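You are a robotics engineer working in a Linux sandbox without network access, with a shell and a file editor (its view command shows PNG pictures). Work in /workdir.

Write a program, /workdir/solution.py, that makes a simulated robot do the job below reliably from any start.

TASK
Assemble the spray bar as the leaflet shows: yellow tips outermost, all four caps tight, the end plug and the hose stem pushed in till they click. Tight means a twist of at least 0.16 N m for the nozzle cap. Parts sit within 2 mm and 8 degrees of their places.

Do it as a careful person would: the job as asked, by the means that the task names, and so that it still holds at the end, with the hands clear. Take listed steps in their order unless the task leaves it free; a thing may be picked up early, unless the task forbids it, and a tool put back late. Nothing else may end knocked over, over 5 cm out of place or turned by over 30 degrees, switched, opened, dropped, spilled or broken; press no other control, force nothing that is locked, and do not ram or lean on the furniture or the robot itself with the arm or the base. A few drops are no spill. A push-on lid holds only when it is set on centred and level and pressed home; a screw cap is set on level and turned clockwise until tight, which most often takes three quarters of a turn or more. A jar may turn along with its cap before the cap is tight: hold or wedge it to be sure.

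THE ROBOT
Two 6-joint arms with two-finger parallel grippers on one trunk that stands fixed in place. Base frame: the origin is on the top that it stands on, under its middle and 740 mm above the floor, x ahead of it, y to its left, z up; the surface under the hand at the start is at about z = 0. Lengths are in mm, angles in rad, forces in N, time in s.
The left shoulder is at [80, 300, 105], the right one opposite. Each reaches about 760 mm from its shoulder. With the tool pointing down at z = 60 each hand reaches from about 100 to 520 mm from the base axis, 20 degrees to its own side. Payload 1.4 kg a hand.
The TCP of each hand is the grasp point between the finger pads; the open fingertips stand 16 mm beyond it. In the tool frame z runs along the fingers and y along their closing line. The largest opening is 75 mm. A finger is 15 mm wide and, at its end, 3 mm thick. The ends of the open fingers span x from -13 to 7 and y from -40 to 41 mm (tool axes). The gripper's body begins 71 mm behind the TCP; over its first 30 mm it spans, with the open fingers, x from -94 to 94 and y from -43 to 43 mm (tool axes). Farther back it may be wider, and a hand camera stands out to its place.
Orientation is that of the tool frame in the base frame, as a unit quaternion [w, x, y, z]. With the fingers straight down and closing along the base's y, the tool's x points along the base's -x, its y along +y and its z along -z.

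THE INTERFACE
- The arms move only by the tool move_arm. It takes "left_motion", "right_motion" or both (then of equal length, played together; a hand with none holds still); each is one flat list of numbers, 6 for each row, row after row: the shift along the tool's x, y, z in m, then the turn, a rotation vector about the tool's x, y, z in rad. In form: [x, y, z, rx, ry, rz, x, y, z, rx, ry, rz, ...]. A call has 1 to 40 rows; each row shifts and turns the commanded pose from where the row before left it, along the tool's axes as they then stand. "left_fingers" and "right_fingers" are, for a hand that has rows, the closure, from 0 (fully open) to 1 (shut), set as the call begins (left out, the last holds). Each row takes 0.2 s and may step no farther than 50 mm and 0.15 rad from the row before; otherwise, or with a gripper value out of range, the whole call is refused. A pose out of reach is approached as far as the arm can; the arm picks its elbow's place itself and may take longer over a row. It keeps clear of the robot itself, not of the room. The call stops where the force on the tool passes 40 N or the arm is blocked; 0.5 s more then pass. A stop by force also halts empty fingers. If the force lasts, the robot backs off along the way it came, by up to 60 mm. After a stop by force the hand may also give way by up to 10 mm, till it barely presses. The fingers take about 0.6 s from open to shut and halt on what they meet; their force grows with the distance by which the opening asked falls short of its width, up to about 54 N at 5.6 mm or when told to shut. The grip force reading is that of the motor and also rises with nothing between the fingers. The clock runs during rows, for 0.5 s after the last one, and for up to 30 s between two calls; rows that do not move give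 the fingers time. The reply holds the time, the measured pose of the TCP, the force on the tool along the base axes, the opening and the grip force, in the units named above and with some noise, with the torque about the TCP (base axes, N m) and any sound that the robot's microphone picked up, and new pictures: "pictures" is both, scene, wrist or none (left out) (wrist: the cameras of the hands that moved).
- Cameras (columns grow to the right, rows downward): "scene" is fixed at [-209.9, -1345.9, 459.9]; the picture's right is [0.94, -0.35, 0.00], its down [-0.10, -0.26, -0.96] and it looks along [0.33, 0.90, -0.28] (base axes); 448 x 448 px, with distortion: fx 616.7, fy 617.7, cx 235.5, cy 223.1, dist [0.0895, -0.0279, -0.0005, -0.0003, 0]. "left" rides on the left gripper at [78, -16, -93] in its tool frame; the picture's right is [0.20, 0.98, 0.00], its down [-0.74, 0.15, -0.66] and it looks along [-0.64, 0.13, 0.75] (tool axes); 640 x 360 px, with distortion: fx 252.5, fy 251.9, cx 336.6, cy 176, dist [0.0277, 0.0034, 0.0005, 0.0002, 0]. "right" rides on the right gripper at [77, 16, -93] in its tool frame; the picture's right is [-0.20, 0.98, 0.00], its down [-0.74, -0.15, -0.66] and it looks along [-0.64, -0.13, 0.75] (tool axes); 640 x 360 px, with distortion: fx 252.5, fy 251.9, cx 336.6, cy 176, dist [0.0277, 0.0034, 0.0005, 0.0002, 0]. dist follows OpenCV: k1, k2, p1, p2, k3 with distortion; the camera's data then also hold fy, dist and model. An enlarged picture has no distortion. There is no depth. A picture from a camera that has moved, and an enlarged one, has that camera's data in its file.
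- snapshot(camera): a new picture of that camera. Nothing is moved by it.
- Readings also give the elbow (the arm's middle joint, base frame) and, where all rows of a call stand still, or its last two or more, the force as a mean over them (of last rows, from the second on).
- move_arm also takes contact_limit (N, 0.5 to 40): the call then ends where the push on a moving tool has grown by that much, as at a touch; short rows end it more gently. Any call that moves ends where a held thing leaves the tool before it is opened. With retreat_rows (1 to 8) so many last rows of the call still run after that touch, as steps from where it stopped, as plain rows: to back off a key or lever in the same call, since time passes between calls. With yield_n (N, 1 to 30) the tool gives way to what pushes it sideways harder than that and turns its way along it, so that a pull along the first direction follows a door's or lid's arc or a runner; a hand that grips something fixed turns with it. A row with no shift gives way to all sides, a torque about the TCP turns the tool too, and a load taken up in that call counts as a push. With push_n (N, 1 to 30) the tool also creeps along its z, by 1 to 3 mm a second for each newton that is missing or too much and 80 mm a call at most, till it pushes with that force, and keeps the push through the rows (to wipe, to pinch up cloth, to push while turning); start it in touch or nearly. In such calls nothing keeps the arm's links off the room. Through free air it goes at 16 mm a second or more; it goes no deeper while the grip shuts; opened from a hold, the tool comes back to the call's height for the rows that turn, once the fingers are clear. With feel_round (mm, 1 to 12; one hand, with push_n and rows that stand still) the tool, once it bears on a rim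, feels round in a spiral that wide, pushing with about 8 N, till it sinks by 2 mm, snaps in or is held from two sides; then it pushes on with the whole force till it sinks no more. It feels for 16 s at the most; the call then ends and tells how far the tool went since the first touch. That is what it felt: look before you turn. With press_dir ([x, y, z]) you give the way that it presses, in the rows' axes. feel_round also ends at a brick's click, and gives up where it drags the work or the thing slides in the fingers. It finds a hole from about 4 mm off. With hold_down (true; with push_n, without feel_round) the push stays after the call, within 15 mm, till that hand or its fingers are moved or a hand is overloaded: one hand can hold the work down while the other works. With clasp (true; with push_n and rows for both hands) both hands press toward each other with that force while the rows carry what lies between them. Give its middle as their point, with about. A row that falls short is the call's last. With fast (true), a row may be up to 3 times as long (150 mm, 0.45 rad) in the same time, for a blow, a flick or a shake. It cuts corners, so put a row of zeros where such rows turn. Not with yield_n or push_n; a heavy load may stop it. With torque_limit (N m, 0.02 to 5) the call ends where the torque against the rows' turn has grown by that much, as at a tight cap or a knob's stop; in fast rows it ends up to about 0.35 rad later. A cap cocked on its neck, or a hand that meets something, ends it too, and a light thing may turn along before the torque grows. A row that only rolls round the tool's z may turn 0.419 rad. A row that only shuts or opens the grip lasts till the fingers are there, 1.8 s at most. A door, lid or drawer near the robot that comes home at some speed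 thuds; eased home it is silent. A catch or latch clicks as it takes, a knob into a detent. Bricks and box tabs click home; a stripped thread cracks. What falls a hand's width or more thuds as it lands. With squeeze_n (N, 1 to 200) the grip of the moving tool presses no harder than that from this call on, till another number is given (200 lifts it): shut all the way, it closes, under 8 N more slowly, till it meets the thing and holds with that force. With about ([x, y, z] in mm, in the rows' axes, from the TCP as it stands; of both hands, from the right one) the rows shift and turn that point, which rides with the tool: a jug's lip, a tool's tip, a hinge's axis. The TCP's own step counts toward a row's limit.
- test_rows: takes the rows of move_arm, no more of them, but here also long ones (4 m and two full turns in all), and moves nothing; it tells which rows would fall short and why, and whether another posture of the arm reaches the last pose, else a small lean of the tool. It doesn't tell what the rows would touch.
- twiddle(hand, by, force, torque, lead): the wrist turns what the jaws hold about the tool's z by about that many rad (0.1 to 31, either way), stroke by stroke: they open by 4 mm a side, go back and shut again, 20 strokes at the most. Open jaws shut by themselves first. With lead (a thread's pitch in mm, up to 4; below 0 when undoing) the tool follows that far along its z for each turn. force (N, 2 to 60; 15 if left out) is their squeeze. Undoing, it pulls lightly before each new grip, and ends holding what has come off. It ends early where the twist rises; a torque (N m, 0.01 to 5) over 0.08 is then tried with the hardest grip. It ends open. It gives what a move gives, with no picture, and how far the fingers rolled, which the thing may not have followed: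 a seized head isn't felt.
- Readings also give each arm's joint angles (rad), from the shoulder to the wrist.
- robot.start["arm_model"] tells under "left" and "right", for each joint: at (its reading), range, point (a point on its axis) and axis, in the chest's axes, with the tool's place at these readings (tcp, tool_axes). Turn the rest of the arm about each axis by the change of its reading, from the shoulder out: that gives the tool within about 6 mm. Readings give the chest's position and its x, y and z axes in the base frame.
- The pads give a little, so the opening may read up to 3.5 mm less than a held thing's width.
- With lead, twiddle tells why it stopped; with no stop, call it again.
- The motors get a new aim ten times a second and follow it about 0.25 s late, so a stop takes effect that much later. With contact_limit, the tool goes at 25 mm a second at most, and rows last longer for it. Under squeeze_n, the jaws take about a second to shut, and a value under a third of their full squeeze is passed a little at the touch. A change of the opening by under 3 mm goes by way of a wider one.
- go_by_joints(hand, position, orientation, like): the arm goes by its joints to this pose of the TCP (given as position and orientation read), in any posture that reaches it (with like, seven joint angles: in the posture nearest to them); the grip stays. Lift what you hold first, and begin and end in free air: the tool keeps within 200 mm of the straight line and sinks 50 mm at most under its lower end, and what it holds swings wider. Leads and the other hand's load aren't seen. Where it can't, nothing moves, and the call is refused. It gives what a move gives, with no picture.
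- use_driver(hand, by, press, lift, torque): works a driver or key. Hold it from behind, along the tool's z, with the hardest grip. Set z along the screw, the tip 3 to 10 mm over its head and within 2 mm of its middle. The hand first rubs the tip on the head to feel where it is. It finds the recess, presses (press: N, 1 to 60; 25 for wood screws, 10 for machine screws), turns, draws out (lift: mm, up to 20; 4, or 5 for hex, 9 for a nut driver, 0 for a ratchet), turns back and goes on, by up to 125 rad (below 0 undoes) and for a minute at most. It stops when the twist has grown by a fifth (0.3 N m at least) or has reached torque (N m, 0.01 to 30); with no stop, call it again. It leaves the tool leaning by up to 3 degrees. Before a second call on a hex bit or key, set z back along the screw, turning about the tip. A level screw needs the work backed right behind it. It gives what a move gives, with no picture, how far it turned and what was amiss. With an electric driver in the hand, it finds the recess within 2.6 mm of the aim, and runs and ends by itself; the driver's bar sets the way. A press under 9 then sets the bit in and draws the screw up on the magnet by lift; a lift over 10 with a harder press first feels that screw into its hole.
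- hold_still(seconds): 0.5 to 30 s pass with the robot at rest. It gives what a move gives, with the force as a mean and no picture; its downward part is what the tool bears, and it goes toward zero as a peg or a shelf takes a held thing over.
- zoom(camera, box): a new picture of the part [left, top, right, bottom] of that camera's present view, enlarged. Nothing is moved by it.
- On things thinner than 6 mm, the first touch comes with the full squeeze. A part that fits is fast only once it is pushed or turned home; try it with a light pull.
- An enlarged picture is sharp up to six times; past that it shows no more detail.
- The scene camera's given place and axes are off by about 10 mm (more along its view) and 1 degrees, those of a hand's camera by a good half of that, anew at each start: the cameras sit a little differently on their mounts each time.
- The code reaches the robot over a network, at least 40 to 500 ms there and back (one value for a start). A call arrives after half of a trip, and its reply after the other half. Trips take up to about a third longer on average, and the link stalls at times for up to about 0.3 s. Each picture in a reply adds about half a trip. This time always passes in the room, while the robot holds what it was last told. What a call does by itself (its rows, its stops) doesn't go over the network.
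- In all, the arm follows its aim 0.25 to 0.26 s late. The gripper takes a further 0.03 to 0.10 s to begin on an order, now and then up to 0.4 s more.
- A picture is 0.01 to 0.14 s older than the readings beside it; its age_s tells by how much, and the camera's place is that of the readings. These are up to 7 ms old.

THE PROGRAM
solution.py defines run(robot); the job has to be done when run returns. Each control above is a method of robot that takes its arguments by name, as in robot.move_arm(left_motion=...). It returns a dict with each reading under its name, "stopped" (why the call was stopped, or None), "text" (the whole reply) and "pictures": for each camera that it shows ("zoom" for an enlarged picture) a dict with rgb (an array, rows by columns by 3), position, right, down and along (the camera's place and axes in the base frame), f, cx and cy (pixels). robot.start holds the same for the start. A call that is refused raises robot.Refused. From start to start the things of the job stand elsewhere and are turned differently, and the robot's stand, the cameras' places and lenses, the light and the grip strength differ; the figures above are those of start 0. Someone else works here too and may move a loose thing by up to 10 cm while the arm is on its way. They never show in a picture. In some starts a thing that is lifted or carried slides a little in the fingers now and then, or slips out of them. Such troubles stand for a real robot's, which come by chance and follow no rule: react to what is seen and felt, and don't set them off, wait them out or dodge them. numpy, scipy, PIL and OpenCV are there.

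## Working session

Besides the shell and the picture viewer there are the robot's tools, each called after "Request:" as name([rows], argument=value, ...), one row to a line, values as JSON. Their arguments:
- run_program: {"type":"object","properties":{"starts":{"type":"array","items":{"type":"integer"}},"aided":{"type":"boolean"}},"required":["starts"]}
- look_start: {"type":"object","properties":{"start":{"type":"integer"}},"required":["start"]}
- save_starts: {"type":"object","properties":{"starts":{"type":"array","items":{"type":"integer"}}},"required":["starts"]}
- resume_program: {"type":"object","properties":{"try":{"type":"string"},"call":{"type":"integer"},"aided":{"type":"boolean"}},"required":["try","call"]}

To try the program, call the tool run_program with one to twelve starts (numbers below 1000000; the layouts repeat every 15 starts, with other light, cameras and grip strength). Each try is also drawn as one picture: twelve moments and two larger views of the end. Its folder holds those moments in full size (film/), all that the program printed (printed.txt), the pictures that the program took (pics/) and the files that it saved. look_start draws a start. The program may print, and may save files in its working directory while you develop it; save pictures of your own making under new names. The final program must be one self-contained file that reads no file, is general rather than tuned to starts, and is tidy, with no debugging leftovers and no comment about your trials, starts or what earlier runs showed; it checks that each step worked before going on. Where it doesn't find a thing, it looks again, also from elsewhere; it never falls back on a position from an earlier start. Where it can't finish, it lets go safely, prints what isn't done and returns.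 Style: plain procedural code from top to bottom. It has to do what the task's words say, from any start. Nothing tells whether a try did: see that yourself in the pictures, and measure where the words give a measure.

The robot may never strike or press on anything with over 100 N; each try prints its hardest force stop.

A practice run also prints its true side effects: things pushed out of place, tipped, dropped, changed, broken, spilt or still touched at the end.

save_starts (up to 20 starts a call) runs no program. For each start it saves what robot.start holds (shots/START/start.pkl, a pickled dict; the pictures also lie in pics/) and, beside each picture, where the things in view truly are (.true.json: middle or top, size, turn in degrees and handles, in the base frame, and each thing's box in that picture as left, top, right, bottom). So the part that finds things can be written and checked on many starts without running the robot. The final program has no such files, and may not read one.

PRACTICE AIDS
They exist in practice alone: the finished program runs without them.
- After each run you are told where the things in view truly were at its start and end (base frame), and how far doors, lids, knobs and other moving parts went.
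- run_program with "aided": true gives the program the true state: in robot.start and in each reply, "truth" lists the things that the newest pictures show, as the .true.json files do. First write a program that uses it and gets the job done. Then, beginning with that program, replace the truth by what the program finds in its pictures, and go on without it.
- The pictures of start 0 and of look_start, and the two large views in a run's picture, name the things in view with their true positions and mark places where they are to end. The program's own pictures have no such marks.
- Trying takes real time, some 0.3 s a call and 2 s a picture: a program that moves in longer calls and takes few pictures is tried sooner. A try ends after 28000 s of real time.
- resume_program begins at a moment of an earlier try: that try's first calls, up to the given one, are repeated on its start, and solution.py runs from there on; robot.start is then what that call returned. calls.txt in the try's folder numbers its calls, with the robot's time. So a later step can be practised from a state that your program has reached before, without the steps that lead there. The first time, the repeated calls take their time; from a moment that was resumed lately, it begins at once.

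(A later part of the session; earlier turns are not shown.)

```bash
        layers.append((placed(SHAPE['tip'][1:], (sunk + 2) * UP, np.eye(3)), colour, sunk + 7, sunk + 24))
    return dict(place=place, position=origin + axes @ SOCKET_PLACES[place] - sunk * UP, axes=np.eye(3), out=UP, entry=entry,
                layers=layers)


def look_at_both(job, hand, goal):
    """One picture of the held part and its goal: the view, the part's pose and what hides the goal; or None."""
    part = job['held'][hand]
    target = [piece for layer in goal['layers'] for piece in placed(layer[0][:1], goal['position'], goal['axes'])]
    view = close_up(job, hand, np.vstack(placed(SHAPE[part['kind']], *held_pose(job, hand)) + target), 6.)
    if not measure_held(job, view, part):
        return None
    pose = held_pose(job, hand, view['q'])
    return view, pose, placed(SHAPE[part['kind']], *pose) + own_fingers(job, view)


def line_up(job, hand, goal, aim):
    """Bring the held part onto the goal's axis, or aim mm off it toward the camera, just before it enters.

    Returns how far it then is from its seat, or None if that fails."""
    out, wait = goal['out'], goal['entry'] + 5
    for tries_left in range(5, -1, -1):
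        seen = is_holding(job, hand) and look_at_both(job, hand, goal)
        if not seen:
            return None
        view, pose, hiding = seen
        fits = [fit_shape(view, goal['layers'], goal['position'], goal['axes'], reach / 2, 0.001, reach, hiding) for reach in (4., 8.)]
        fit = fits[0] if fits[0]['match'] > min(0.75, fits[1]['match'] - 0.1) else fits[1]
        show(view, 'goal', [(goal['layers'], fit)], hiding)  # DEV
        note('  goal', fit['position'], round(fit['match'], 2), round(fit['seen']))  # DEV
        if fit['match'] < 0.55:
            return None
        goal['position'] = fit['position']
        target = goal['position'] + aim * unit(np.cross(out, np.cross(view['place'] - goal['position'], out)))
        distance = (pose[0] - target) @ out
        aside, askew = pose[0] - target - distance * out, np.cross(pose[1][:, 2], out)
        note('  aside', aside, 'gap', round(distance - goal['entry'], 1), 'askew', round(np.degrees(norm(askew)), 1))  # DEV
        slack = 1. if tries_left > 2 else 1.8
        if norm(aside) < 0.8 * slack and norm(askew) < 0.03 * slack and distance < wait + 4 * slack:
            return distance
        position, axes = hand_pose(job, hand)
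        approach(job, hand, target + wait * out + turn(askew) @ (position - pose[0]), turn(askew) @ axes, -out)
    return None


def port_gap(job, hand, goal):
    """How far the held plug or stem still stands out from its seat, by its place against the port's ring."""
    seen = look_at_both(job, hand, goal)
    if not seen:
        return np.inf
    view, pose, hiding = seen
    fit = fit_shape(view, goal['layers'], pose[0] - goal['out'], goal['axes'], 0.3 + 3 * np.abs(goal['out']), 0.001, 3., hiding)
    show(view, 'port', [(goal['layers'], fit)], hiding)  # DEV
    note('  port gap', pose[0] - fit['position'], round(fit['match'], 2))  # DEV
    return (pose[0] - fit['position']) @ goal['out'] if fit['match'] > 0.55 else np.inf


def push_in(job, hand, goal, distance):
    """Push the lined-up part home; if it doesn't get there, draw it out again. Tells whether it is home.

    The arm is soft: each push adds what is still missing to the lead of its command, and that lead is the force."""
    out, clicks = goal['out'], goal['place'] in PORT_PLACES
    start, axes = hand_pose(job, hand)
    target, sent, home = start - (distance + (4. if clicks else 2.)) * out, 0., False
    for push in range(10 if clicks else 4):
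        sent += (hand_pose(job, hand)[0] - target) @ out
        reply = play(job, {hand: line_to(job, hand, target, axes, 2.5)})
        gone = (start - hand_pose(job, hand)[0]) @ out
        home = 'snap' in reply['text'] or 'click' in reply['text'] if clicks else gone > distance - 1.2
        note('  push', round(distance - gone, 1), 'lead', round(sent - gone, 1), reply[hand + '_force'], home, reply['stopped'])  # DEV
        on_rim = push > 0 and distance - gone > goal['entry'] - 2
        if home or on_rim or reply['stopped'] or sent - gone > (55 if clicks else 20):
            break
    if not reply['stopped'] and sent - gone > 4:
        shift_by(job, hand, (sent - gone) * out, 4.)
    if clicks:
        gap = port_gap(job, hand, goal)
        home = home or gap < 1.
    else:
        home = gone > distance - 3
    if not home and is_holding(job, hand):
        shift_by(job, hand, (gone + 6) * out, 3.)
    return home and is_holding(job, hand)


def insert(job, hand, goal):
    """Set the held part into its seat, with new tries a little to either side; tell whether it is in."""
    for aim in (0., 1.3, -1.3):
        distance = line_up(job, hand, goal, aim)
        if distance is None:
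            return False
        if push_in(job, hand, goal, distance):
            return True
    return False


def is_seated(job, hand, part, goal):
    """Whether the part, let go, is seen in its seat."""
    found = refit(job, hand, part)
    note('  seated', found, part['position'] - goal['position'], truth_near(job, middle_of(part)))  # DEV
    return found and norm(part['position'] - goal['position']) < 4 and (part['position'] - goal['position']) @ goal['out'] < 3


# ---------------------------------------------------------------- screwing a cap down

def outward(hand, point):
    """The heading from an arm's foot to a point: the middle of the range that the hand can turn through there."""
    return np.arctan2(*(point - arm_foot(hand))[1::-1])


def heading_of(hand, point, axes):
    """The heading of a tool, counted from outward."""
    return wrap(np.arctan2(-axes[0, 1], axes[1, 1]) - outward(hand, point))


def turn_round(job, hand, cap, pose, heading, opening, **options):
    """Turn the hand, which is to have this pose, about the cap's axis to a heading or as far as there is room."""
    centre, solids, balls = cap['position'], room(job, cap), hand_balls(hand, opening)
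    angle = heading - heading_of(hand, centre, pose[1])
    path = [joints_now(job, hand)]
    for a in np.linspace(0, angle, int(abs(angle) / 0.12) + 2)[1:]:
        q = joints_for(job, hand, centre + rot_z(a) @ (pose[0] - centre), rot_z(a) @ pose[1], 0.03)
        if q is None or arm_clearance(job, solids, hand, q, balls) < -2:
            break
        path += sweep(hand, path[-1], q)[1:]
    return play(job, {hand: path}, **options) if len(path) > 1 else job['reply']


def stroke(job, hand, cap):
    """Turn the held cap clockwise as far as the wrist goes, and open; returns the turn and whether the cap resisted."""
    position, axes = hand_pose(job, hand)
    first, resisted = heading_of(hand, cap['position'], axes), False
    if first > 0.1 - HALF:
        reply = turn_round(job, hand, cap, (position - UP, axes), -HALF, HOLD['cap'][1], torque_limit=CAP_TWIST)
        resisted = 'torque' in (reply['stopped'] or '')
    turned = first - heading_of(hand, cap['position'], hand_pose(job, hand)[1])
    cap['axes'] = rot_z(-turned) @ cap['axes']
    note('  stroke', round(np.degrees(turned)), resisted, job['reply'][hand + '_moment'], job['reply'][hand + '_force'], job['reply'][hand + '_width'], job['reply']['stopped'])  # DEV
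    set_fingers(job, hand, WIDE)
    job['held'][hand] = None
    return turned, resisted


def round_cap(cap, hand, heading):
    """The pose of the tool round a cap on its socket."""
    return tool_on(dict(cap, axes=np.eye(3)), outward(hand, cap['position']) + heading, USUAL_LEAN)


def swing_to(job, hand, cap, heading):
    """Turn the open hand round the cap to a heading."""
    now = heading_of(hand, cap['position'], hand_pose(job, hand)[1])
    turn_round(job, hand, cap, round_cap(cap, hand, now), heading, WIDE)


def grip_again(job, hand, cap):
    """Swing back and grip the cap between its wings; tell whether it is held."""
    wings = np.arctan2(cap['axes'][1, 0], cap['axes'][0, 0]) - outward(hand, cap['position'])
    heading = wrap(wings - 0.3, np.pi) + 0.3
    swing_to(job, hand, cap, heading)
    for tries_left in range(2, -1, -1):
        found = refit(job, hand, cap)
        wings = np.arctan2(cap['axes'][1, 0], cap['axes'][0, 0]) - outward(hand, cap['position'])
        position, axes = round_cap(cap, hand, heading + wrap(wings - heading, np.pi) / 2)
        miss = position - hand_pose(job, hand)[0]
        note('  regrip', found, cap['position'], miss, round(np.degrees(wrap(wings - heading, np.pi))))  # DEV
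        if not tries_left or norm(miss) < 2.5:
            break
        play(job, {hand: line_to(job, hand, position, axes, 3.)})
    return close_on(job, hand, cap, 200)


def leave_cap(job, hand, cap):
    swing_to(job, hand, cap, 0.)
    shift_by(job, hand, 38 * UP)


def screw_down(job, hand, cap, goal):
    """Turn the cap that was just set on, stroke by stroke, until it is down and resists; tell whether it does."""
    nearer = 'left' if goal['position'][1] > 0 else 'right'
    total, resisted = stroke(job, hand, cap)
    if hand != nearer or abs(hand_pose(job, hand)[1][2, 2]) < 0.93:
        shift_by(job, hand, 38 * UP)
        hand = nearer
        position, axes = round_cap(cap, hand, 0.)
        travel(job, hand, position + 32 * UP, axes, -UP, WIDE)
        refit(job, hand, cap)
        play(job, {hand: line_to(job, hand, *round_cap(cap, hand, 0.), 4.)})
    tight = False
    for _ in range(9):
        if not grip_again(job, hand, cap):
            set_fingers(job, hand, WIDE)
            job['held'][hand] = None
            continue
        turned, resisted = stroke(job, hand, cap)
        total += turned
        tight = resisted and total > 3.3 * np.pi
        if tight:
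            break
    leave_cap(job, hand, cap)
    found = refit(job, hand, cap)
    note('  cap done', tight, round(np.degrees(total)), found, cap['position'] - goal['position'], truth_near(job, middle_of(cap)))  # DEV
    return tight
E
sed -i 's/^CAP_TWIST = 0.4 .*/&\nWIDE = 58.            # an opening that clears the wings of a cap/' src/80_fitting.py
cat > src/90_main.py <<'E'


# ---------------------------------------------------------------- the job
# The leaflet's steps in their order: the colour of the parts and the places that take them.

STEPS = (('green', (0, 1, 2, 3)), ('yellow', (0, 3)), ('red', (1, 2)), ('black', (0, 1, 2, 3)),
         ('orange', ('orange',)), ('blue', ('blue',)))


def open_places(job, colour, places):
    filled = [part['place'] for part in job['parts'] if part['colour'] == colour]
    return [place for place in places if place not in filled]


def give_up_on(job, hand, part):
    """Forget where a part was, so that it is searched for."""
    note('LOST', part['colour'], job['reply']['stopped'])  # DEV
    if job['held'][hand]:
        let_go(job, hand)
    job['lost'] = True
    for either in SIDE:
        park(job, either)


def look_closer(job, part):
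    """Go and see how a part lies."""
    found = viewpoint(job, part)
    if found is None:
        job['misses'].append((middle_of(part), np.eye(3)))
        return give_up_on(job, 'left', part)
    hand, pose = found
    travel(job, hand, *pose, -UP, 50.)
    if not examine(job, hand, part):
        note_miss(job, hand, middle_of(part))
        give_up_on(job, hand, part)


def fetch(job, part, plan):
    """Pick the part up as planned, if it still lies as was thought; tell whether it is in the hand."""
    hand, thought = plan['hand'], dict(part)
    position, axes = tool_on(part, plan['spin'], plan['lean'])
    travel(job, hand, position + 40 * UP, axes, -UP, opening_for(part['kind']))
    if not examine(job, hand, part):
        note_miss(job, hand, middle_of(part))
        give_up_on(job, hand, part)
        return False
    if part['kind'] == 'cap' and part['axes'][:, 0] @ thought['axes'][:, 0] < 0:
        part['axes'] = part['axes'] @ rot_z(np.pi)
    change = norm(turn_vector(thought['axes'].T @ part['axes']))
    if change > 0.2 or norm(middle_of(part) - middle_of(thought)) > 6 or (part['kind'] == 'cap' and not thought['known']):
        return False
    if not take(job, part, plan):
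        note_miss(job, hand, middle_of(part))
        return False
    return True


def deliver(job, hand, part, goal):
    """Take the held part to its goal and see that it is well in place there."""
    if not carry(job, hand, goal) or (goal['place'] is not None and not insert(job, hand, goal)):
        if is_holding(job, hand):
            note_miss(job, hand, goal['position'])
            shift_by(job, hand, 15 * goal['out'])
            put_aside(job, hand)
        if job['held'][hand]:
            give_up_on(job, hand, part)
        return
    if goal['place'] is None:
        return lay_down(job, hand, goal)
    spin = held_pose(job, hand)[1]
    part.update(position=goal['position'], axes=turn(np.cross(spin[:, 2], goal['out'])) @ spin, place=goal['place'])
    if part['kind'] == 'cap':
        part['faulty'] = not screw_down(job, hand, part, goal)
        return
    let_go(job, hand)
    if not is_seated(job, hand, part, goal):
        note('NOT SEATED')  # DEV


def fill(job, colour, places):
    """Fit a part of that colour at each of the places; tell whether all are filled."""
    for _ in range(4 * len(places) + 10):
        free = open_places(job, colour, places)
        if not free:
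            break
        if job['lost']:
            search(job)
        loose = [part for part in job['parts'] if part['colour'] == colour and part['place'] is None]
        if not loose:
            break
        part = max(loose, key=lambda p: abs(p['position'][1] - job['bar'][0][1]) - 200 * len(misses_near(job, middle_of(p))) + 900 * p['known'])
        t = time.process_time()  # DEV
        plan = (part['known'] or is_upright(part)) and plan_for(job, part, [goal_for(job, KIND[colour], place) for place in free])
        note('PLAN', colour, part['position'], part['axes'][:, 2], plan and (round(plan['cost'], 1), plan['hand'], round(plan['spin'], 2), round(plan['lean'], 2), plan['goal']['place'], plan['goal']['position']), round(time.process_time() - t, 1))  # DEV
        if not plan:
            if part['known']:
                job['misses'].append((middle_of(part), np.eye(3)))
            look_closer(job, part)
        elif fetch(job, part, plan):
            deliver(job, plan['hand'], part, plan['goal'])
    return not open_places(job, colour, places) and not any(part.get('faulty') for part in job['parts'])


def new_job(robot):
    start = robot.start
    return dict(robot=robot, reply=start, rounds=0, lens={}, marks=[], parts=[], misses=[], bar=None, lost=False,
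                held={hand: None for hand in SIDE},
                mount={hand: relative(read_pose(start, hand), given_pose(start['pictures'][hand])) for hand in SIDE},
                errors={hand: np.zeros(len(ERROR_SD)) for hand in SIDE},
                prior={hand: (np.zeros(len(ERROR_SD)), ERROR_SD.copy()) for hand in SIDE})


def assemble(job):
    if not map_station(job):
        return
    for colour, places in STEPS:
        if not fill(job, colour, places):
            break
    for hand in SIDE:
        park(job, hand)


def report(job):
    undone = [f'{colour} {KIND[colour]} at {place}' for colour, places in STEPS for place in open_places(job, colour, places)]
    undone += [f"{part['kind']} at {part['place']} is not sure to be home" for part in job['parts'] if part.get('faulty')]
    print('Not done: ' + '; '.join(undone) if undone else 'The spray bar is assembled.')


def run(robot):
    job = new_job(robot)
    assemble(job)
    report(job)
E
sed -i 's/^import cv2$/import itertools\n\nimport cv2/' src/10_geometry.py
cat > dev/logger.py <<'E'

import pickle, traceback, time
np.set_printoptions(precision=1, suppress=True, linewidth=250, legacy='1.25')
class Log:
    def __init__(s,robot): s.r=robot; s.log=[('start',{},robot.start)]; s.start=robot.start; s.Refused=robot.Refused; s.truth=robot.start.get('truth',[])
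    def __getattr__(s,n):
        f=getattr(s.r,n)
        def g(**k):
            r=f(**k); keep=dict(r)
            if 'pictures' in r: keep['pictures']={c:dict(p,rgb=cv2.imencode('.jpg',p['rgb'],[cv2.IMWRITE_JPEG_QUALITY,97,cv2.IMWRITE_JPEG_SAMPLING_FACTOR,cv2.IMWRITE_JPEG_SAMPLING_FACTOR_444])[1]) for c,p in r['pictures'].items()}
            if r.get('truth'): s.truth=r['truth']
            s.log.append((n,k,keep))
            ex=[l for l in r['text'].split('\n') if n=='move_arm' and not l.startswith(('left_','right_','left joints','right joints','chest','time_s'))]
            if ex: note('   >>',[l[:110] for l in ex])
            return r
        return g
def slim(job): return {k:v for k,v in job.items() if k not in ('robot','reply','views')}
def truth_near(job,p):
    T=[t for t in job['robot'].truth if norm(np.array(t['centre'])-p)<35]
    return [(t['name'][-6:],[round(c) for c in t['centre']],t['tilt']) for t in T]
def main(job): assemble(job); report(job)
def run(robot):
    robot=Log(robot); JOB[0]=dict(robot=robot); job=new_job(robot); JOB[0]=job
    try: main(job)
    except Exception: print(traceback.format_exc()[-1200:])
    finally:
        pickle.dump(robot.log,open('log.pkl','wb')); pickle.dump(slim(job),open('job.pkl','wb'))
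SHOWN=[0]; JOB=[None]
def note(*a): open('notes.txt','a').write('%d '%(len(JOB[0]['robot'].log)-1)+' '.join(str(x) for x in a)+'\n')
def show(view,name,fits,hiding=()):
    im=np.ascontiguousarray(np.clip(view['rgb']**0.8*255,0,255).astype(np.uint8)); t=''
    for layers,fit in fits or []:
        t+=' %.2f'%fit['match']
        for k,(sh,col,lo,hi) in enumerate(layers):
            p,_=outline(view,sh,fit['position'],fit['axes'],list(hiding)+[q for l in layers[k+1:] for q in placed(l[0],fit['position'],fit['axes'])]); p=p[(p[:,2]>=lo)&(p[:,2]<=hi)]
            for u in project(view,p@fit['axes'].T+fit['position']): cv2.circle(im,tuple(np.round(u*8).astype(int).tolist()),12,(255,0,255),-1,cv2.LINE_AA,3)
    n=len(JOB[0]['robot'].log)-1
    cv2.putText(im,'%d %s%s'%(n,name,t),(5,25),0,0.9,(255,0,255),2); SHOWN[0]+=1
    cv2.imwrite('dbg_%03d_%03d_%s.jpg'%(SHOWN[0],n,name),im[...,::-1],[cv2.IMWRITE_JPEG_QUALITY,80])
E
python - <<'E'
s=open('/workdir/dev/lib.py').read()
s=s.replace("def load(d): return pickle.load(open(glob.glob('/workdir/runs/'+d)[0]+'/log.pkl','rb'))","""def note(*a): pass
def show(*a): pass
def truth_near(*a): pass
def load(d):
    L=pickle.load(open(glob.glob('/workdir/runs/'+d)[0]+'/log.pkl','rb'))
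    for n,k,r in L:
        for p in r.get('pictures',{}).values():
            if p['rgb'].ndim<3: p['rgb']=cv2.imdecode(p['rgb'],1)
    return L""")
s=s.replace("def loadjob(d):","def loadjob(d,idx=None):").replace("V=[]\n    for i,(n,k,r) in enumerate(L):\n        for c,p in r.get('pictures',{}).items():\n            h=k['camera'] if c=='zoom' else c\n            if h=='scene': continue\n            v=view_of","V=[]\n    job.setdefault('mount',{h:(CAMERA_PLACE[h],camera_axes(h)) for h in SIDE}); job.setdefault('misses',[])\n    for i,(n,k,r) in enumerate(L):\n        if idx is not None and i not in idx: continue\n        for c,p in r.get('pictures',{}).items():\n            h=k['camera'] if c=='zoom' else c\n            if h=='scene': continue\n            v=view_of")
s=s.replace("job['lens'][h]['white'] if h in job['lens'] and i>17 else None","job['lens'][h]['white'] if c=='zoom' else None")
open('/workdir/dev/lib.py','w').write(s)
E
echo "" > dev/full.py; dev/build.sh dev/full.py; df -h /workdir | tail -1; du -sh runs; python -c "import numpy,cv2;print(numpy.__version__,cv2.__version__)"; python -m pyflakes solution.py 2>&1 | head
```

```text
1884 solution.py
/dev/vda        252G  2.9G   79G   4% /
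1.4G	runs
2.3.5 4.12.0
python3.13: No module named pyflakes
```

```bash
cd /workdir; ls; ls src dev runs; wc -l src/*.py dev/*.py; cat dev/build.sh; cat dev/logger.py
```

```text
dev
pics
runs
shots
solution.py
src
start0
dev:
an1.py
an2.py
base.py
build.sh
e1.py
e2.py
e3.py
full.py
lib.py
logger.py
m.py
mont.py
resume.py
truthpose.py
vis0.py

runs:
002_start7
003_start7
004_start7
005_start7
006_start0
007_start0
007_start1
007_start2
007_start3
007_start4
007_start5
007_start6
007_start7
008_start10
008_start11
008_start12
008_start13
008_start14
008_start8
008_start9
009_start7
010_start10
010_start7
011_start10
011_start4
011_start6
011_start7
012_start10

src:
10_geometry.py
20_shapes.py
30_pictures.py
35_spots.py
40_calibration.py
45_map.py
50_motion.py
55_room.py
60_survey.py
62_find.py
65_identify.py
70_plan.py
75_handle.py
80_fitting.py
90_main.py
   122 src/10_geometry.py
    75 src/20_shapes.py
   145 src/30_pictures.py
    40 src/35_spots.py
    55 src/40_calibration.py
   136 src/45_map.py
    91 src/50_motion.py
   128 src/55_room.py
    56 src/60_survey.py
   154 src/62_find.py
   111 src/65_identify.py
   192 src/70_plan.py
   182 src/75_handle.py
   225 src/80_fitting.py
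   132 src/90_main.py
    10 dev/an1.py
    28 dev/an2.py
    72 dev/base.py
    32 dev/e1.py
    36 dev/e2.py
    85 dev/e3.py
     1 dev/full.py
   111 dev/lib.py
    39 dev/logger.py
    11 dev/m.py
     8 dev/mont.py
     5 dev/resume.py
     8 dev/truthpose.py
    28 dev/vis0.py
  2318 total
#!/bin/bash
# usage: build.sh [experiment.py]
cd /workdir; cat src/*.py > solution.py
if [ -n "$1" ]; then cat dev/logger.py "$1" >> solution.py; fi
python -c "compile(open('/workdir/solution.py').read(),'s','exec')" && wc -l solution.py

import pickle, traceback, time
np.set_printoptions(precision=1, suppress=True, linewidth=250, legacy='1.25')
class Log:
    def __init__(s,robot): s.r=robot; s.log=[('start',{},robot.start)]; s.start=robot.start; s.Refused=robot.Refused; s.truth=robot.start.get('truth',[])
    def __getattr__(s,n):
        f=getattr(s.r,n)
        def g(**k):
            r=f(**k); keep=dict(r)
            if 'pictures' in r: keep['pictures']={c:dict(p,rgb=cv2.imencode('.jpg',p['rgb'],[cv2.IMWRITE_JPEG_QUALITY,97,cv2.IMWRITE_JPEG_SAMPLING_FACTOR,cv2.IMWRITE_JPEG_SAMPLING_FACTOR_444])[1]) for c,p in r['pictures'].items()}
            if r.get('truth'): s.truth=r['truth']
            s.log.append((n,k,keep))
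            ex=[l for l in r['text'].split('\n') if n=='move_arm' and not l.startswith(('left_','right_','left joints','right joints','chest','time_s'))]
            if ex: note('   >>',[l[:110] for l in ex])
            return r
        return g
def slim(job): return {k:v for k,v in job.items() if k not in ('robot','reply','views')}
def truth_near(job,p):
    T=[t for t in job['robot'].truth if norm(np.array(t['centre'])-p)<35]
    return [(t['name'][-6:],[round(c) for c in t['centre']],t['tilt']) for t in T]
def main(job): assemble(job); report(job)
def run(robot):
    robot=Log(robot); JOB[0]=dict(robot=robot); job=new_job(robot); JOB[0]=job
    try: main(job)
    except Exception: print(traceback.format_exc()[-1200:])
    finally:
        pickle.dump(robot.log,open('log.pkl','wb')); pickle.dump(slim(job),open('job.pkl','wb'))
SHOWN=[0]; JOB=[None]
def note(*a): open('notes.txt','a').write('%d '%(len(JOB[0]['robot'].log)-1)+' '.join(str(x) for x in a)+'\n')
def show(view,name,fits,hiding=()):
    im=np.ascontiguousarray(np.clip(view['rgb']**0.8*255,0,255).astype(np.uint8)); t=''
    for layers,fit in fits or []:
        t+=' %.2f'%fit['match']
        for k,(sh,col,lo,hi) in enumerate(layers):
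            p,_=outline(view,sh,fit['position'],fit['axes'],list(hiding)+[q for l in layers[k+1:] for q in placed(l[0],fit['position'],fit['axes'])]); p=p[(p[:,2]>=lo)&(p[:,2]<=hi)]
            for u in project(view,p@fit['axes'].T+fit['position']): cv2.circle(im,tuple(np.round(u*8).astype(int).tolist()),12,(255,0,255),-1,cv2.LINE_AA,3)
    n=len(JOB[0]['robot'].log)-1
    cv2.putText(im,'%d %s%s'%(n,name,t),(5,25),0,0.9,(255,0,255),2); SHOWN[0]+=1
    cv2.imwrite('dbg_%03d_%03d_%s.jpg'%(SHOWN[0],n,name),im[...,::-1],[cv2.IMWRITE_JPEG_QUALITY,80])
```

```bash
cd /workdir; cat src/10_geometry.py src/20_shapes.py src/30_pictures.py
```

```text
import itertools

import cv2
import numpy as np
from scipy import ndimage
from scipy.spatial.transform import Rotation

# ---------------------------------------------------------------- geometry
# Lengths are in mm, angles in rad. A pose is a pair (position, 3 x 3 matrix of axes).

SIDE = {'left': 1, 'right': -1}
UP = np.array([0., 0., 1.])
DOWN = np.diag([-1., 1., -1.])
HALF = np.pi / 2
JOINT_LOW = np.array([-2.583, -1.536, 0.035, -1.536, 0.035, -2.059])
JOINT_HIGH = np.array([2.583, 2.059, 3.054, 1.536, 3.107, 2.059])
UPPER_ARM, FOREARM, WRIST, HAND = 264.07, np.array([-60., 0., 245.]), 74., np.array([44., 0., 166.3])


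def turn(vector):
    return cv2.Rodrigues(np.array(vector, float))[0]


def turn_vector(matrix):
    return Rotation.from_matrix(matrix).as_rotvec()


def rot_x(a):
    c, s = np.cos(a), np.sin(a)
    return np.array([[1, 0, 0], [0, c, -s], [0, s, c]])


def rot_y(a):
    c, s = np.cos(a), np.sin(a)
    return np.array([[c, 0, s], [0, 1, 0], [-s, 0, c]])


def rot_z(a):
    c, s = np.cos(a), np.sin(a)
    return np.array([[c, -s, 0], [s, c, 0], [0, 0, 1]])


def norm(v):
    return float(np.linalg.norm(v))


def unit(v):
    return np.array(v, float) / norm(v)


def wrap(a, period=2 * np.pi):
    return (a + period / 2) % period - period / 2


def angle_between(a, b):
    return float(np.arccos(np.clip(unit(a) @ unit(b), -1, 1)))


def relative(frame, pose):
    """A pose in the axes of a frame."""
    return (pose[0] - frame[0]) @ frame[1], frame[1].T @ pose[1]


def holding_at(in_hand, position, axes):
    """The pose of the tool that puts what rides on it at this pose."""
    tool = axes @ in_hand[1].T
    return position - tool @ in_hand[0], tool


def tool_axes(yaw, lean=0.):
    """Fingers down, the camera looking toward yaw; lean swings the fingertips that way."""
    return rot_z(yaw) @ rot_y(-lean) @ DOWN


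def arm_foot(hand):
    return np.array([60., 300. * SIDE[hand], 105.])


def arm_chain(hand, q):
    """Shoulder, elbow, the two wrist joints, the TCP and the tool's axes at the joint angles q."""
    swing, pitch = rot_z(q[0]), q[1] + q[2] + q[3]
    shoulder = arm_foot(hand) + swing @ [20., 0., 0.]
    elbow = shoulder + swing @ rot_y(q[1]) @ [0., 0., UPPER_ARM]
    wrist = elbow + swing @ rot_y(q[1] + q[2]) @ FOREARM
    neck = wrist + swing @ rot_y(pitch) @ [0., 0., WRIST]
    axes = swing @ rot_y(pitch) @ rot_x(q[4] - HALF) @ rot_z(q[5])
    return shoulder, elbow, wrist, neck, neck + axes @ HAND, axes


def forward(hand, q):
    return arm_chain(hand, q)[4:]


def inverse(hand, position, axes, margin=0.):
    """Joint angles of a pose, or None if it is out of reach or within margin of a joint's end."""
    neck = position - axes @ HAND - arm_foot(hand)
    swing = np.arctan2(neck[1], neck[0])
    m = rot_z(-swing) @ axes
    pitch = np.arctan2(m[0, 2], m[2, 2]) % (2 * np.pi)
    out = np.hypot(neck[0], neck[1]) - 20 - WRIST * np.sin(pitch)
    high = neck[2] - WRIST * np.cos(pitch)
    fore = norm(FOREARM)
    k = (out * out + high * high - UPPER_ARM ** 2 - fore ** 2) / (2 * UPPER_ARM * fore)
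    if abs(k) > 1:
        return None
    bend = np.arccos(k)
    q1 = np.arctan2(out, high) - np.arctan2(fore * np.sin(bend), UPPER_ARM + fore * k)
    q2 = bend + np.arctan2(-FOREARM[0], FOREARM[2])
    q = np.array([swing, q1, q2, pitch - q1 - q2, HALF - np.arcsin(np.clip(m[1, 2], -1, 1)),
                  np.arctan2(m[1, 0], m[1, 1])])
    return q if np.all(q > JOINT_LOW + margin) and np.all(q < JOINT_HIGH - margin) else None


def mirrored(q):
    return np.array([-q[0], q[1], q[2], q[3], np.pi - q[4], -q[5]])


def read_pose(reply, hand):
    w, x, y, z = reply[hand + '_orientation']
    return np.array(reply[hand + '_position'], float), Rotation.from_quat([x, y, z, w]).as_matrix()




# ---------------------------------------------------------------- shapes
# A shape is a list of convex pieces, each a cloud of points; z runs along the part's axis.

def round_piece(*rings, sides=40, phase=0.):
    a = phase + np.arange(sides) * 2 * np.pi / sides
    return np.vstack([np.c_[r * np.cos(a), r * np.sin(a), np.full(sides, float(z))] for r, z in rings])


def box_piece(x, y, z):
    return np.array([[a, b, c] for a in x for b in y for c in z], float)


FINGER = ((16., 5.4, -6.25, 2.8), (-12.9, 7., -28.2, 6.7), (-58., 8., -51., 24.5))  # z, front, back, thickness


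def finger_shape(opening):
    cuts = [np.array([(front, 0, z), (back, 0, z), (front, thick, z), (back, 2.8, z)]) + [0, opening / 2, 0]
            for z, front, back, thick in FINGER]
    return [np.vstack(cuts[k:k + 2]) * [1, side, 1] for k in (0, 1) for side in (-1, 1)]


def hexagon(low, high):
    return round_piece((10.9, low), (11.45, low + 0.5), (11.45, high - 0.5), (10.9, high), sides=6, phase=HALF)


# Each part's origin is the middle of the end that goes in first.
FILTER_BODY = round_piece((4.3, 0), (5.15, 0.9), (5.15, 22))
FILTER_RING = round_piece((8.45, 22), (8.75, 22.3), (8.75, 29.45), (8.2, 30))
SHAPE = {
    'filter': [FILTER_BODY, FILTER_RING],
    'tip': [round_piece((2.6, 0), (3.45, 0.85), (3.45, 6)), round_piece((8.4, 5.9), (8.75, 6.25), (8.75, 8.5), (8.4, 8.85)),
            round_piece((5.97, 8.85), (5.97, 19.1), (4.07, 21))],
    'cap': [round_piece((14.7, 0), (14.8, 0.3), (14.85, 21.9)), box_piece((14, 20.8), (-1.85, 1.85), (2.4, 20.9)),
            box_piece((-20.8, -14), (-1.85, 1.85), (2.4, 20.9))],
    'plug': [round_piece((3.9, 0), (5, 1.1), (5, 13)), hexagon(13, 33)],
    'stem': [round_piece((4.75, 0), (5.92, 1.2), (5.92, 13)), hexagon(13, 33), round_piece((5.1, 33), (5.6, 46), (4.6, 51))]}
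SOCKET = [round_piece((10.9, 0), (11.42, -0.5), (11.78, -1.8), (11.78, -9.5)), round_piece((11.3, -9.5), (11.3, -24))]
PORT = [round_piece((11.22, 0), (11.22, -5))]
CAP_HOLE = [round_piece((6.7, 22), (6.7, 21.9))]
KIND = {'green': 'filter', 'red': 'tip', 'yellow': 'tip', 'black': 'cap', 'orange': 'plug', 'blue': 'stem'}
LENGTH = {'filter': 30., 'tip': 21., 'cap': 22., 'plug': 33., 'stem': 51.}
LYING_TILT = {'filter': 1.41, 'tip': 1.82, 'cap': HALF, 'plug': HALF, 'stem': HALF}

# The bar's frame: the origin on the table under its middle, y toward the orange end.
SOCKET_PLACES = np.array([[0., y, 76.] for y in (-117, -39, 39, 117)])
PORT_PLACES = {'blue': np.array([0., -165.5, 40.]), 'orange': np.array([0., 165.5, 40.])}


def layers_of(colour):
    """The outlines that a part of that colour is known by."""
    if colour == 'green':
        return [([FILTER_RING], 'green', 0, 30)]
    if colour == 'black':
        return [(SHAPE['cap'], 'black', 0, 22), (CAP_HOLE, 'black', 0, 22)]
    return [(SHAPE[KIND[colour]], colour, 0, 51)]


def placed(shape, position, axes):
    return [piece @ axes.T + position for piece in shape]


def middle_of(part):
    return part['position'] + part['axes'][:, 2] * LENGTH[part['kind']] / 2


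def is_upright(part):
    return part['axes'][2, 2] > 0.95


def lowest_point(kind, axes):
    return (np.vstack(SHAPE[kind]) @ axes[2]).min()


# ---------------------------------------------------------------- pictures

def white_of(rgb):
    """The colour of the grey table top, which fills most of a wrist picture."""
    pixels = rgb.reshape(-1, 3)[::11].astype(np.float32)
    bright = pixels.mean(1)
    grey = (bright > np.percentile(bright, 45)) & (np.ptp(pixels, axis=1) < 0.25 * bright)
    return np.median(pixels[grey if grey.sum() > 100 else slice(None)], 0)


def project(view, points):
    d = (np.asarray(points, float) - view['place']) @ view['axes']
    x = d[..., :2] / np.maximum(d[..., 2:], 1.)
    r2 = np.minimum((x * x).sum(-1, keepdims=True), 6.)
    k = view['dist']
    tangential = 2 * x * (x @ [k[3], k[2]])[..., None] + r2 * [k[3], k[2]]
    return (x * (1 + k[0] * r2 + k[1] * r2 * r2) + tangential) * view['f'] + view['centre']


def sight(view, pixel):
    """The direction, in the camera's axes and with z = 1, that a pixel looks in."""
    k = np.array([[view['f'][0], 0, view['centre'][0]], [0, view['f'][1], view['centre'][1]], [0, 0, 1]])
    return np.r_[cv2.undistortPoints(np.array(pixel, float).reshape(1, 1, 2), k, view['dist']).ravel(), 1.]


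def on_level(view, pixel, z):
    ray = view['axes'] @ sight(view, pixel)
    return view['place'] + ray * (z - view['place'][2]) / min(ray[2], -1e-3)


def sample(image, pixels):
    return ndimage.map_coordinates(image, [pixels[..., 1], pixels[..., 0]], order=1, mode='nearest')


def in_picture(view, pixels, border=2):
    rows, columns = view['rgb'].shape[:2]
    return np.all((pixels > border) & (pixels < [columns - 1 - border, rows - 1 - border]), -1)


TINT = {'green': (-.5, 1, -.5), 'red': (1, -.5, -.5), 'yellow': (.5, .5, -1), 'brass': (1, 0, -1),
        'orange': (1, -1.5, .5), 'blue': (-1, 0, 1)}


def tint(view, colour):
    """An image that is high where that colour is and flat over greys; for black, high where it is dark and dull."""
    if colour not in view['cache']:
        rgb = cv2.GaussianBlur(view['rgb'], (0, 0), 0.7)
        view['cache'][colour] = rgb @ np.float32(TINT[colour]) if colour in TINT else rgb.min(2) - 2 * rgb.max(2)
    return view['cache'][colour]


def inside_hull(hull, pixels, margin):
    edge = np.roll(hull, -1, 0) - hull
    normal = np.c_[edge[:, 1], -edge[:, 0]] / np.maximum(np.linalg.norm(edge, axis=1, keepdims=True), 1e-9)
    return (pixels @ normal.T - (hull * normal).sum(1)).max(1) < margin


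def hull_of(view, points):
    pixels = project(view, points)
    order = cv2.convexHull(pixels.astype(np.float32), returnPoints=False).ravel()
    return order, pixels[order]


def outline(view, shape, position, axes, hiding=(), spacing=None):
    """Points along the silhouette of a shape (in its own frame) and their outward normals in the picture."""
    hulls = [hull_of(view, piece @ axes.T + position) for piece in shape]
    covers = [hull_of(view, piece)[1] for piece in hiding]
    spacing = spacing or max(1.5, np.ptp(np.vstack([h for _, h in hulls]), axis=0).max() / 35)
    points, normals = [], []
    for i, (piece, (order, hull)) in enumerate(zip(shape, hulls)):
        edge = np.roll(hull, -1, 0) - hull
        length = np.maximum(np.linalg.norm(edge, axis=1), 1e-9)
        ends = np.cumsum(length)
        along = np.arange(spacing / 2, ends[-1], spacing)
        k = np.searchsorted(ends, along)
        share = ((along - ends[k] + length[k]) / length[k])[:, None]
        point = piece[order][k] * (1 - share) + np.roll(piece[order], -1, 0)[k] * share
        pixel = hull[k] + edge[k] * share
        keep = in_picture(view, pixel)
        for j, (_, other) in enumerate(hulls):
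            if j != i:
                keep &= ~inside_hull(other, pixel, 0.5 * spacing)
        for cover in covers:
            keep &= ~inside_hull(cover, pixel, view['f'][0] / 130)
        points.append(point[keep])
        normals.append((np.c_[edge[:, 1], -edge[:, 0]] / length[:, None])[k][keep])
    return np.vstack(points), np.vstack(normals)


def find_edges(image, pixels, normals, reach):
    """Along each normal, the offset of the steepest fall of the image, and that fall."""
    step = max(0.5, reach / 20)
    offsets = np.arange(-reach - step, reach + 1.5 * step, step)
    profile = sample(image, pixels[:, None] + normals[:, None] * offsets[:, None])
    fall = ndimage.gaussian_filter1d(profile, max(0.6, 0.6 / step), axis=1, order=1, mode='nearest') / -step
    weighted = fall * np.exp(-0.5 * (offsets / reach) ** 2)
    k = weighted[:, 1:-1].argmax(1) + 1
    rows = np.arange(len(k))
    a, b, c = fall[rows, k - 1], fall[rows, k], fall[rows, k + 1]
    fine = np.clip(0.5 * (a - c) / np.minimum(a - 2 * b + c, -1e-9), -0.5, 0.5)
    return offsets[k] + fine * step, b


def fit_shape(view, layers, position, axes, shift_sd, turn_sd, reach=3., hiding=()):
    """Move a pose until its outlines lie on the picture's edges.

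    layers holds (shape, colour, lowest z, highest z of the outline to use), the hindmost first. shift_sd (base
    axes) and turn_sd (the part's axes) tell how far the pose may stray. Returns the pose, the share of the
    outline that lies on an edge (match) and the length of that share in mm (seen)."""
    start, start_axes = position, axes
    position, axes = np.array(position, float), np.array(axes, float)
    scale = view['f'][0] / max((position - view['place']) @ view['axes'][:, 2], 30.)
    weight = 1 / np.r_[np.broadcast_to(shift_sd, 3), np.broadcast_to(turn_sd, 3)] ** 2
    noise = max(0.25, 0.08 * scale)
    for shrink in (1., 0.7, 0.45, 0.3, 0.2, 0.15):
        span = max(reach * shrink * scale, 0.7 * scale, 2.)
        points, normals, offsets, falls = [], [], [], []
        for k, (shape, colour, low, high) in enumerate(layers):
            in_front = [piece for layer in layers[k + 1:] for piece in placed(layer[0], position, axes)]
            point, normal = outline(view, shape, position, axes, [*hiding, *in_front])
            within = (point[:, 2] >= low) & (point[:, 2] <= high)
            point, normal = point[within], normal[within]
            if len(point):
                offset, fall = find_edges(tint(view, colour), project(view, point @ axes.T + position), normal, span)
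                points.append(point), normals.append(normal), offsets.append(offset)
                falls.append(np.clip(fall / max(np.percentile(fall, 70), 0.004) * 3, 0, 1) ** 2 * (fall > 0.002))
        if sum(map(len, points)) < 8:
            return dict(position=start, axes=start_axes, match=0., seen=0.)
        points, normals, offsets, falls = map(np.concatenate, (points, normals, offsets, falls))
        pixels = project(view, points @ axes.T + position)
        moved = [points @ axes.T + position + 0.01 * e for e in np.eye(3)]
        moved += [points @ (axes @ turn(1e-3 * e)).T + position for e in np.eye(3)]
        slope = np.stack([((project(view, m) - pixels) * normals).sum(1) for m in moved], 1) / ([0.01] * 3 + [1e-3] * 3)
        strayed = np.r_[position - start, turn_vector(start_axes.T @ axes)]
        change, tolerance = np.zeros(6), max(span / 3, 2.5 * noise)
        for _ in range(4):
            miss = offsets - slope @ change
            trust = falls / (1 + (miss / tolerance) ** 2) ** 2 / noise ** 2 * min(1., 30 / len(miss))
            info = slope.T @ (slope * trust[:, None])
            change = np.linalg.solve(info + np.diag(weight), slope.T @ (trust * offsets) - weight * strayed)
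            tolerance = max(0.6 * tolerance, 2.5 * noise)
        position, axes = position + change[:3], axes @ turn(change[3:])
    good = (np.abs(offsets - slope @ change) < max(0.8, 0.3 * scale)) & (falls > 0.3)
    steps = np.linalg.norm(np.diff(pixels, axis=0), axis=1)
    return dict(position=position, axes=axes, match=float(good.mean()), seen=good.sum() * np.median(steps) / scale)
```

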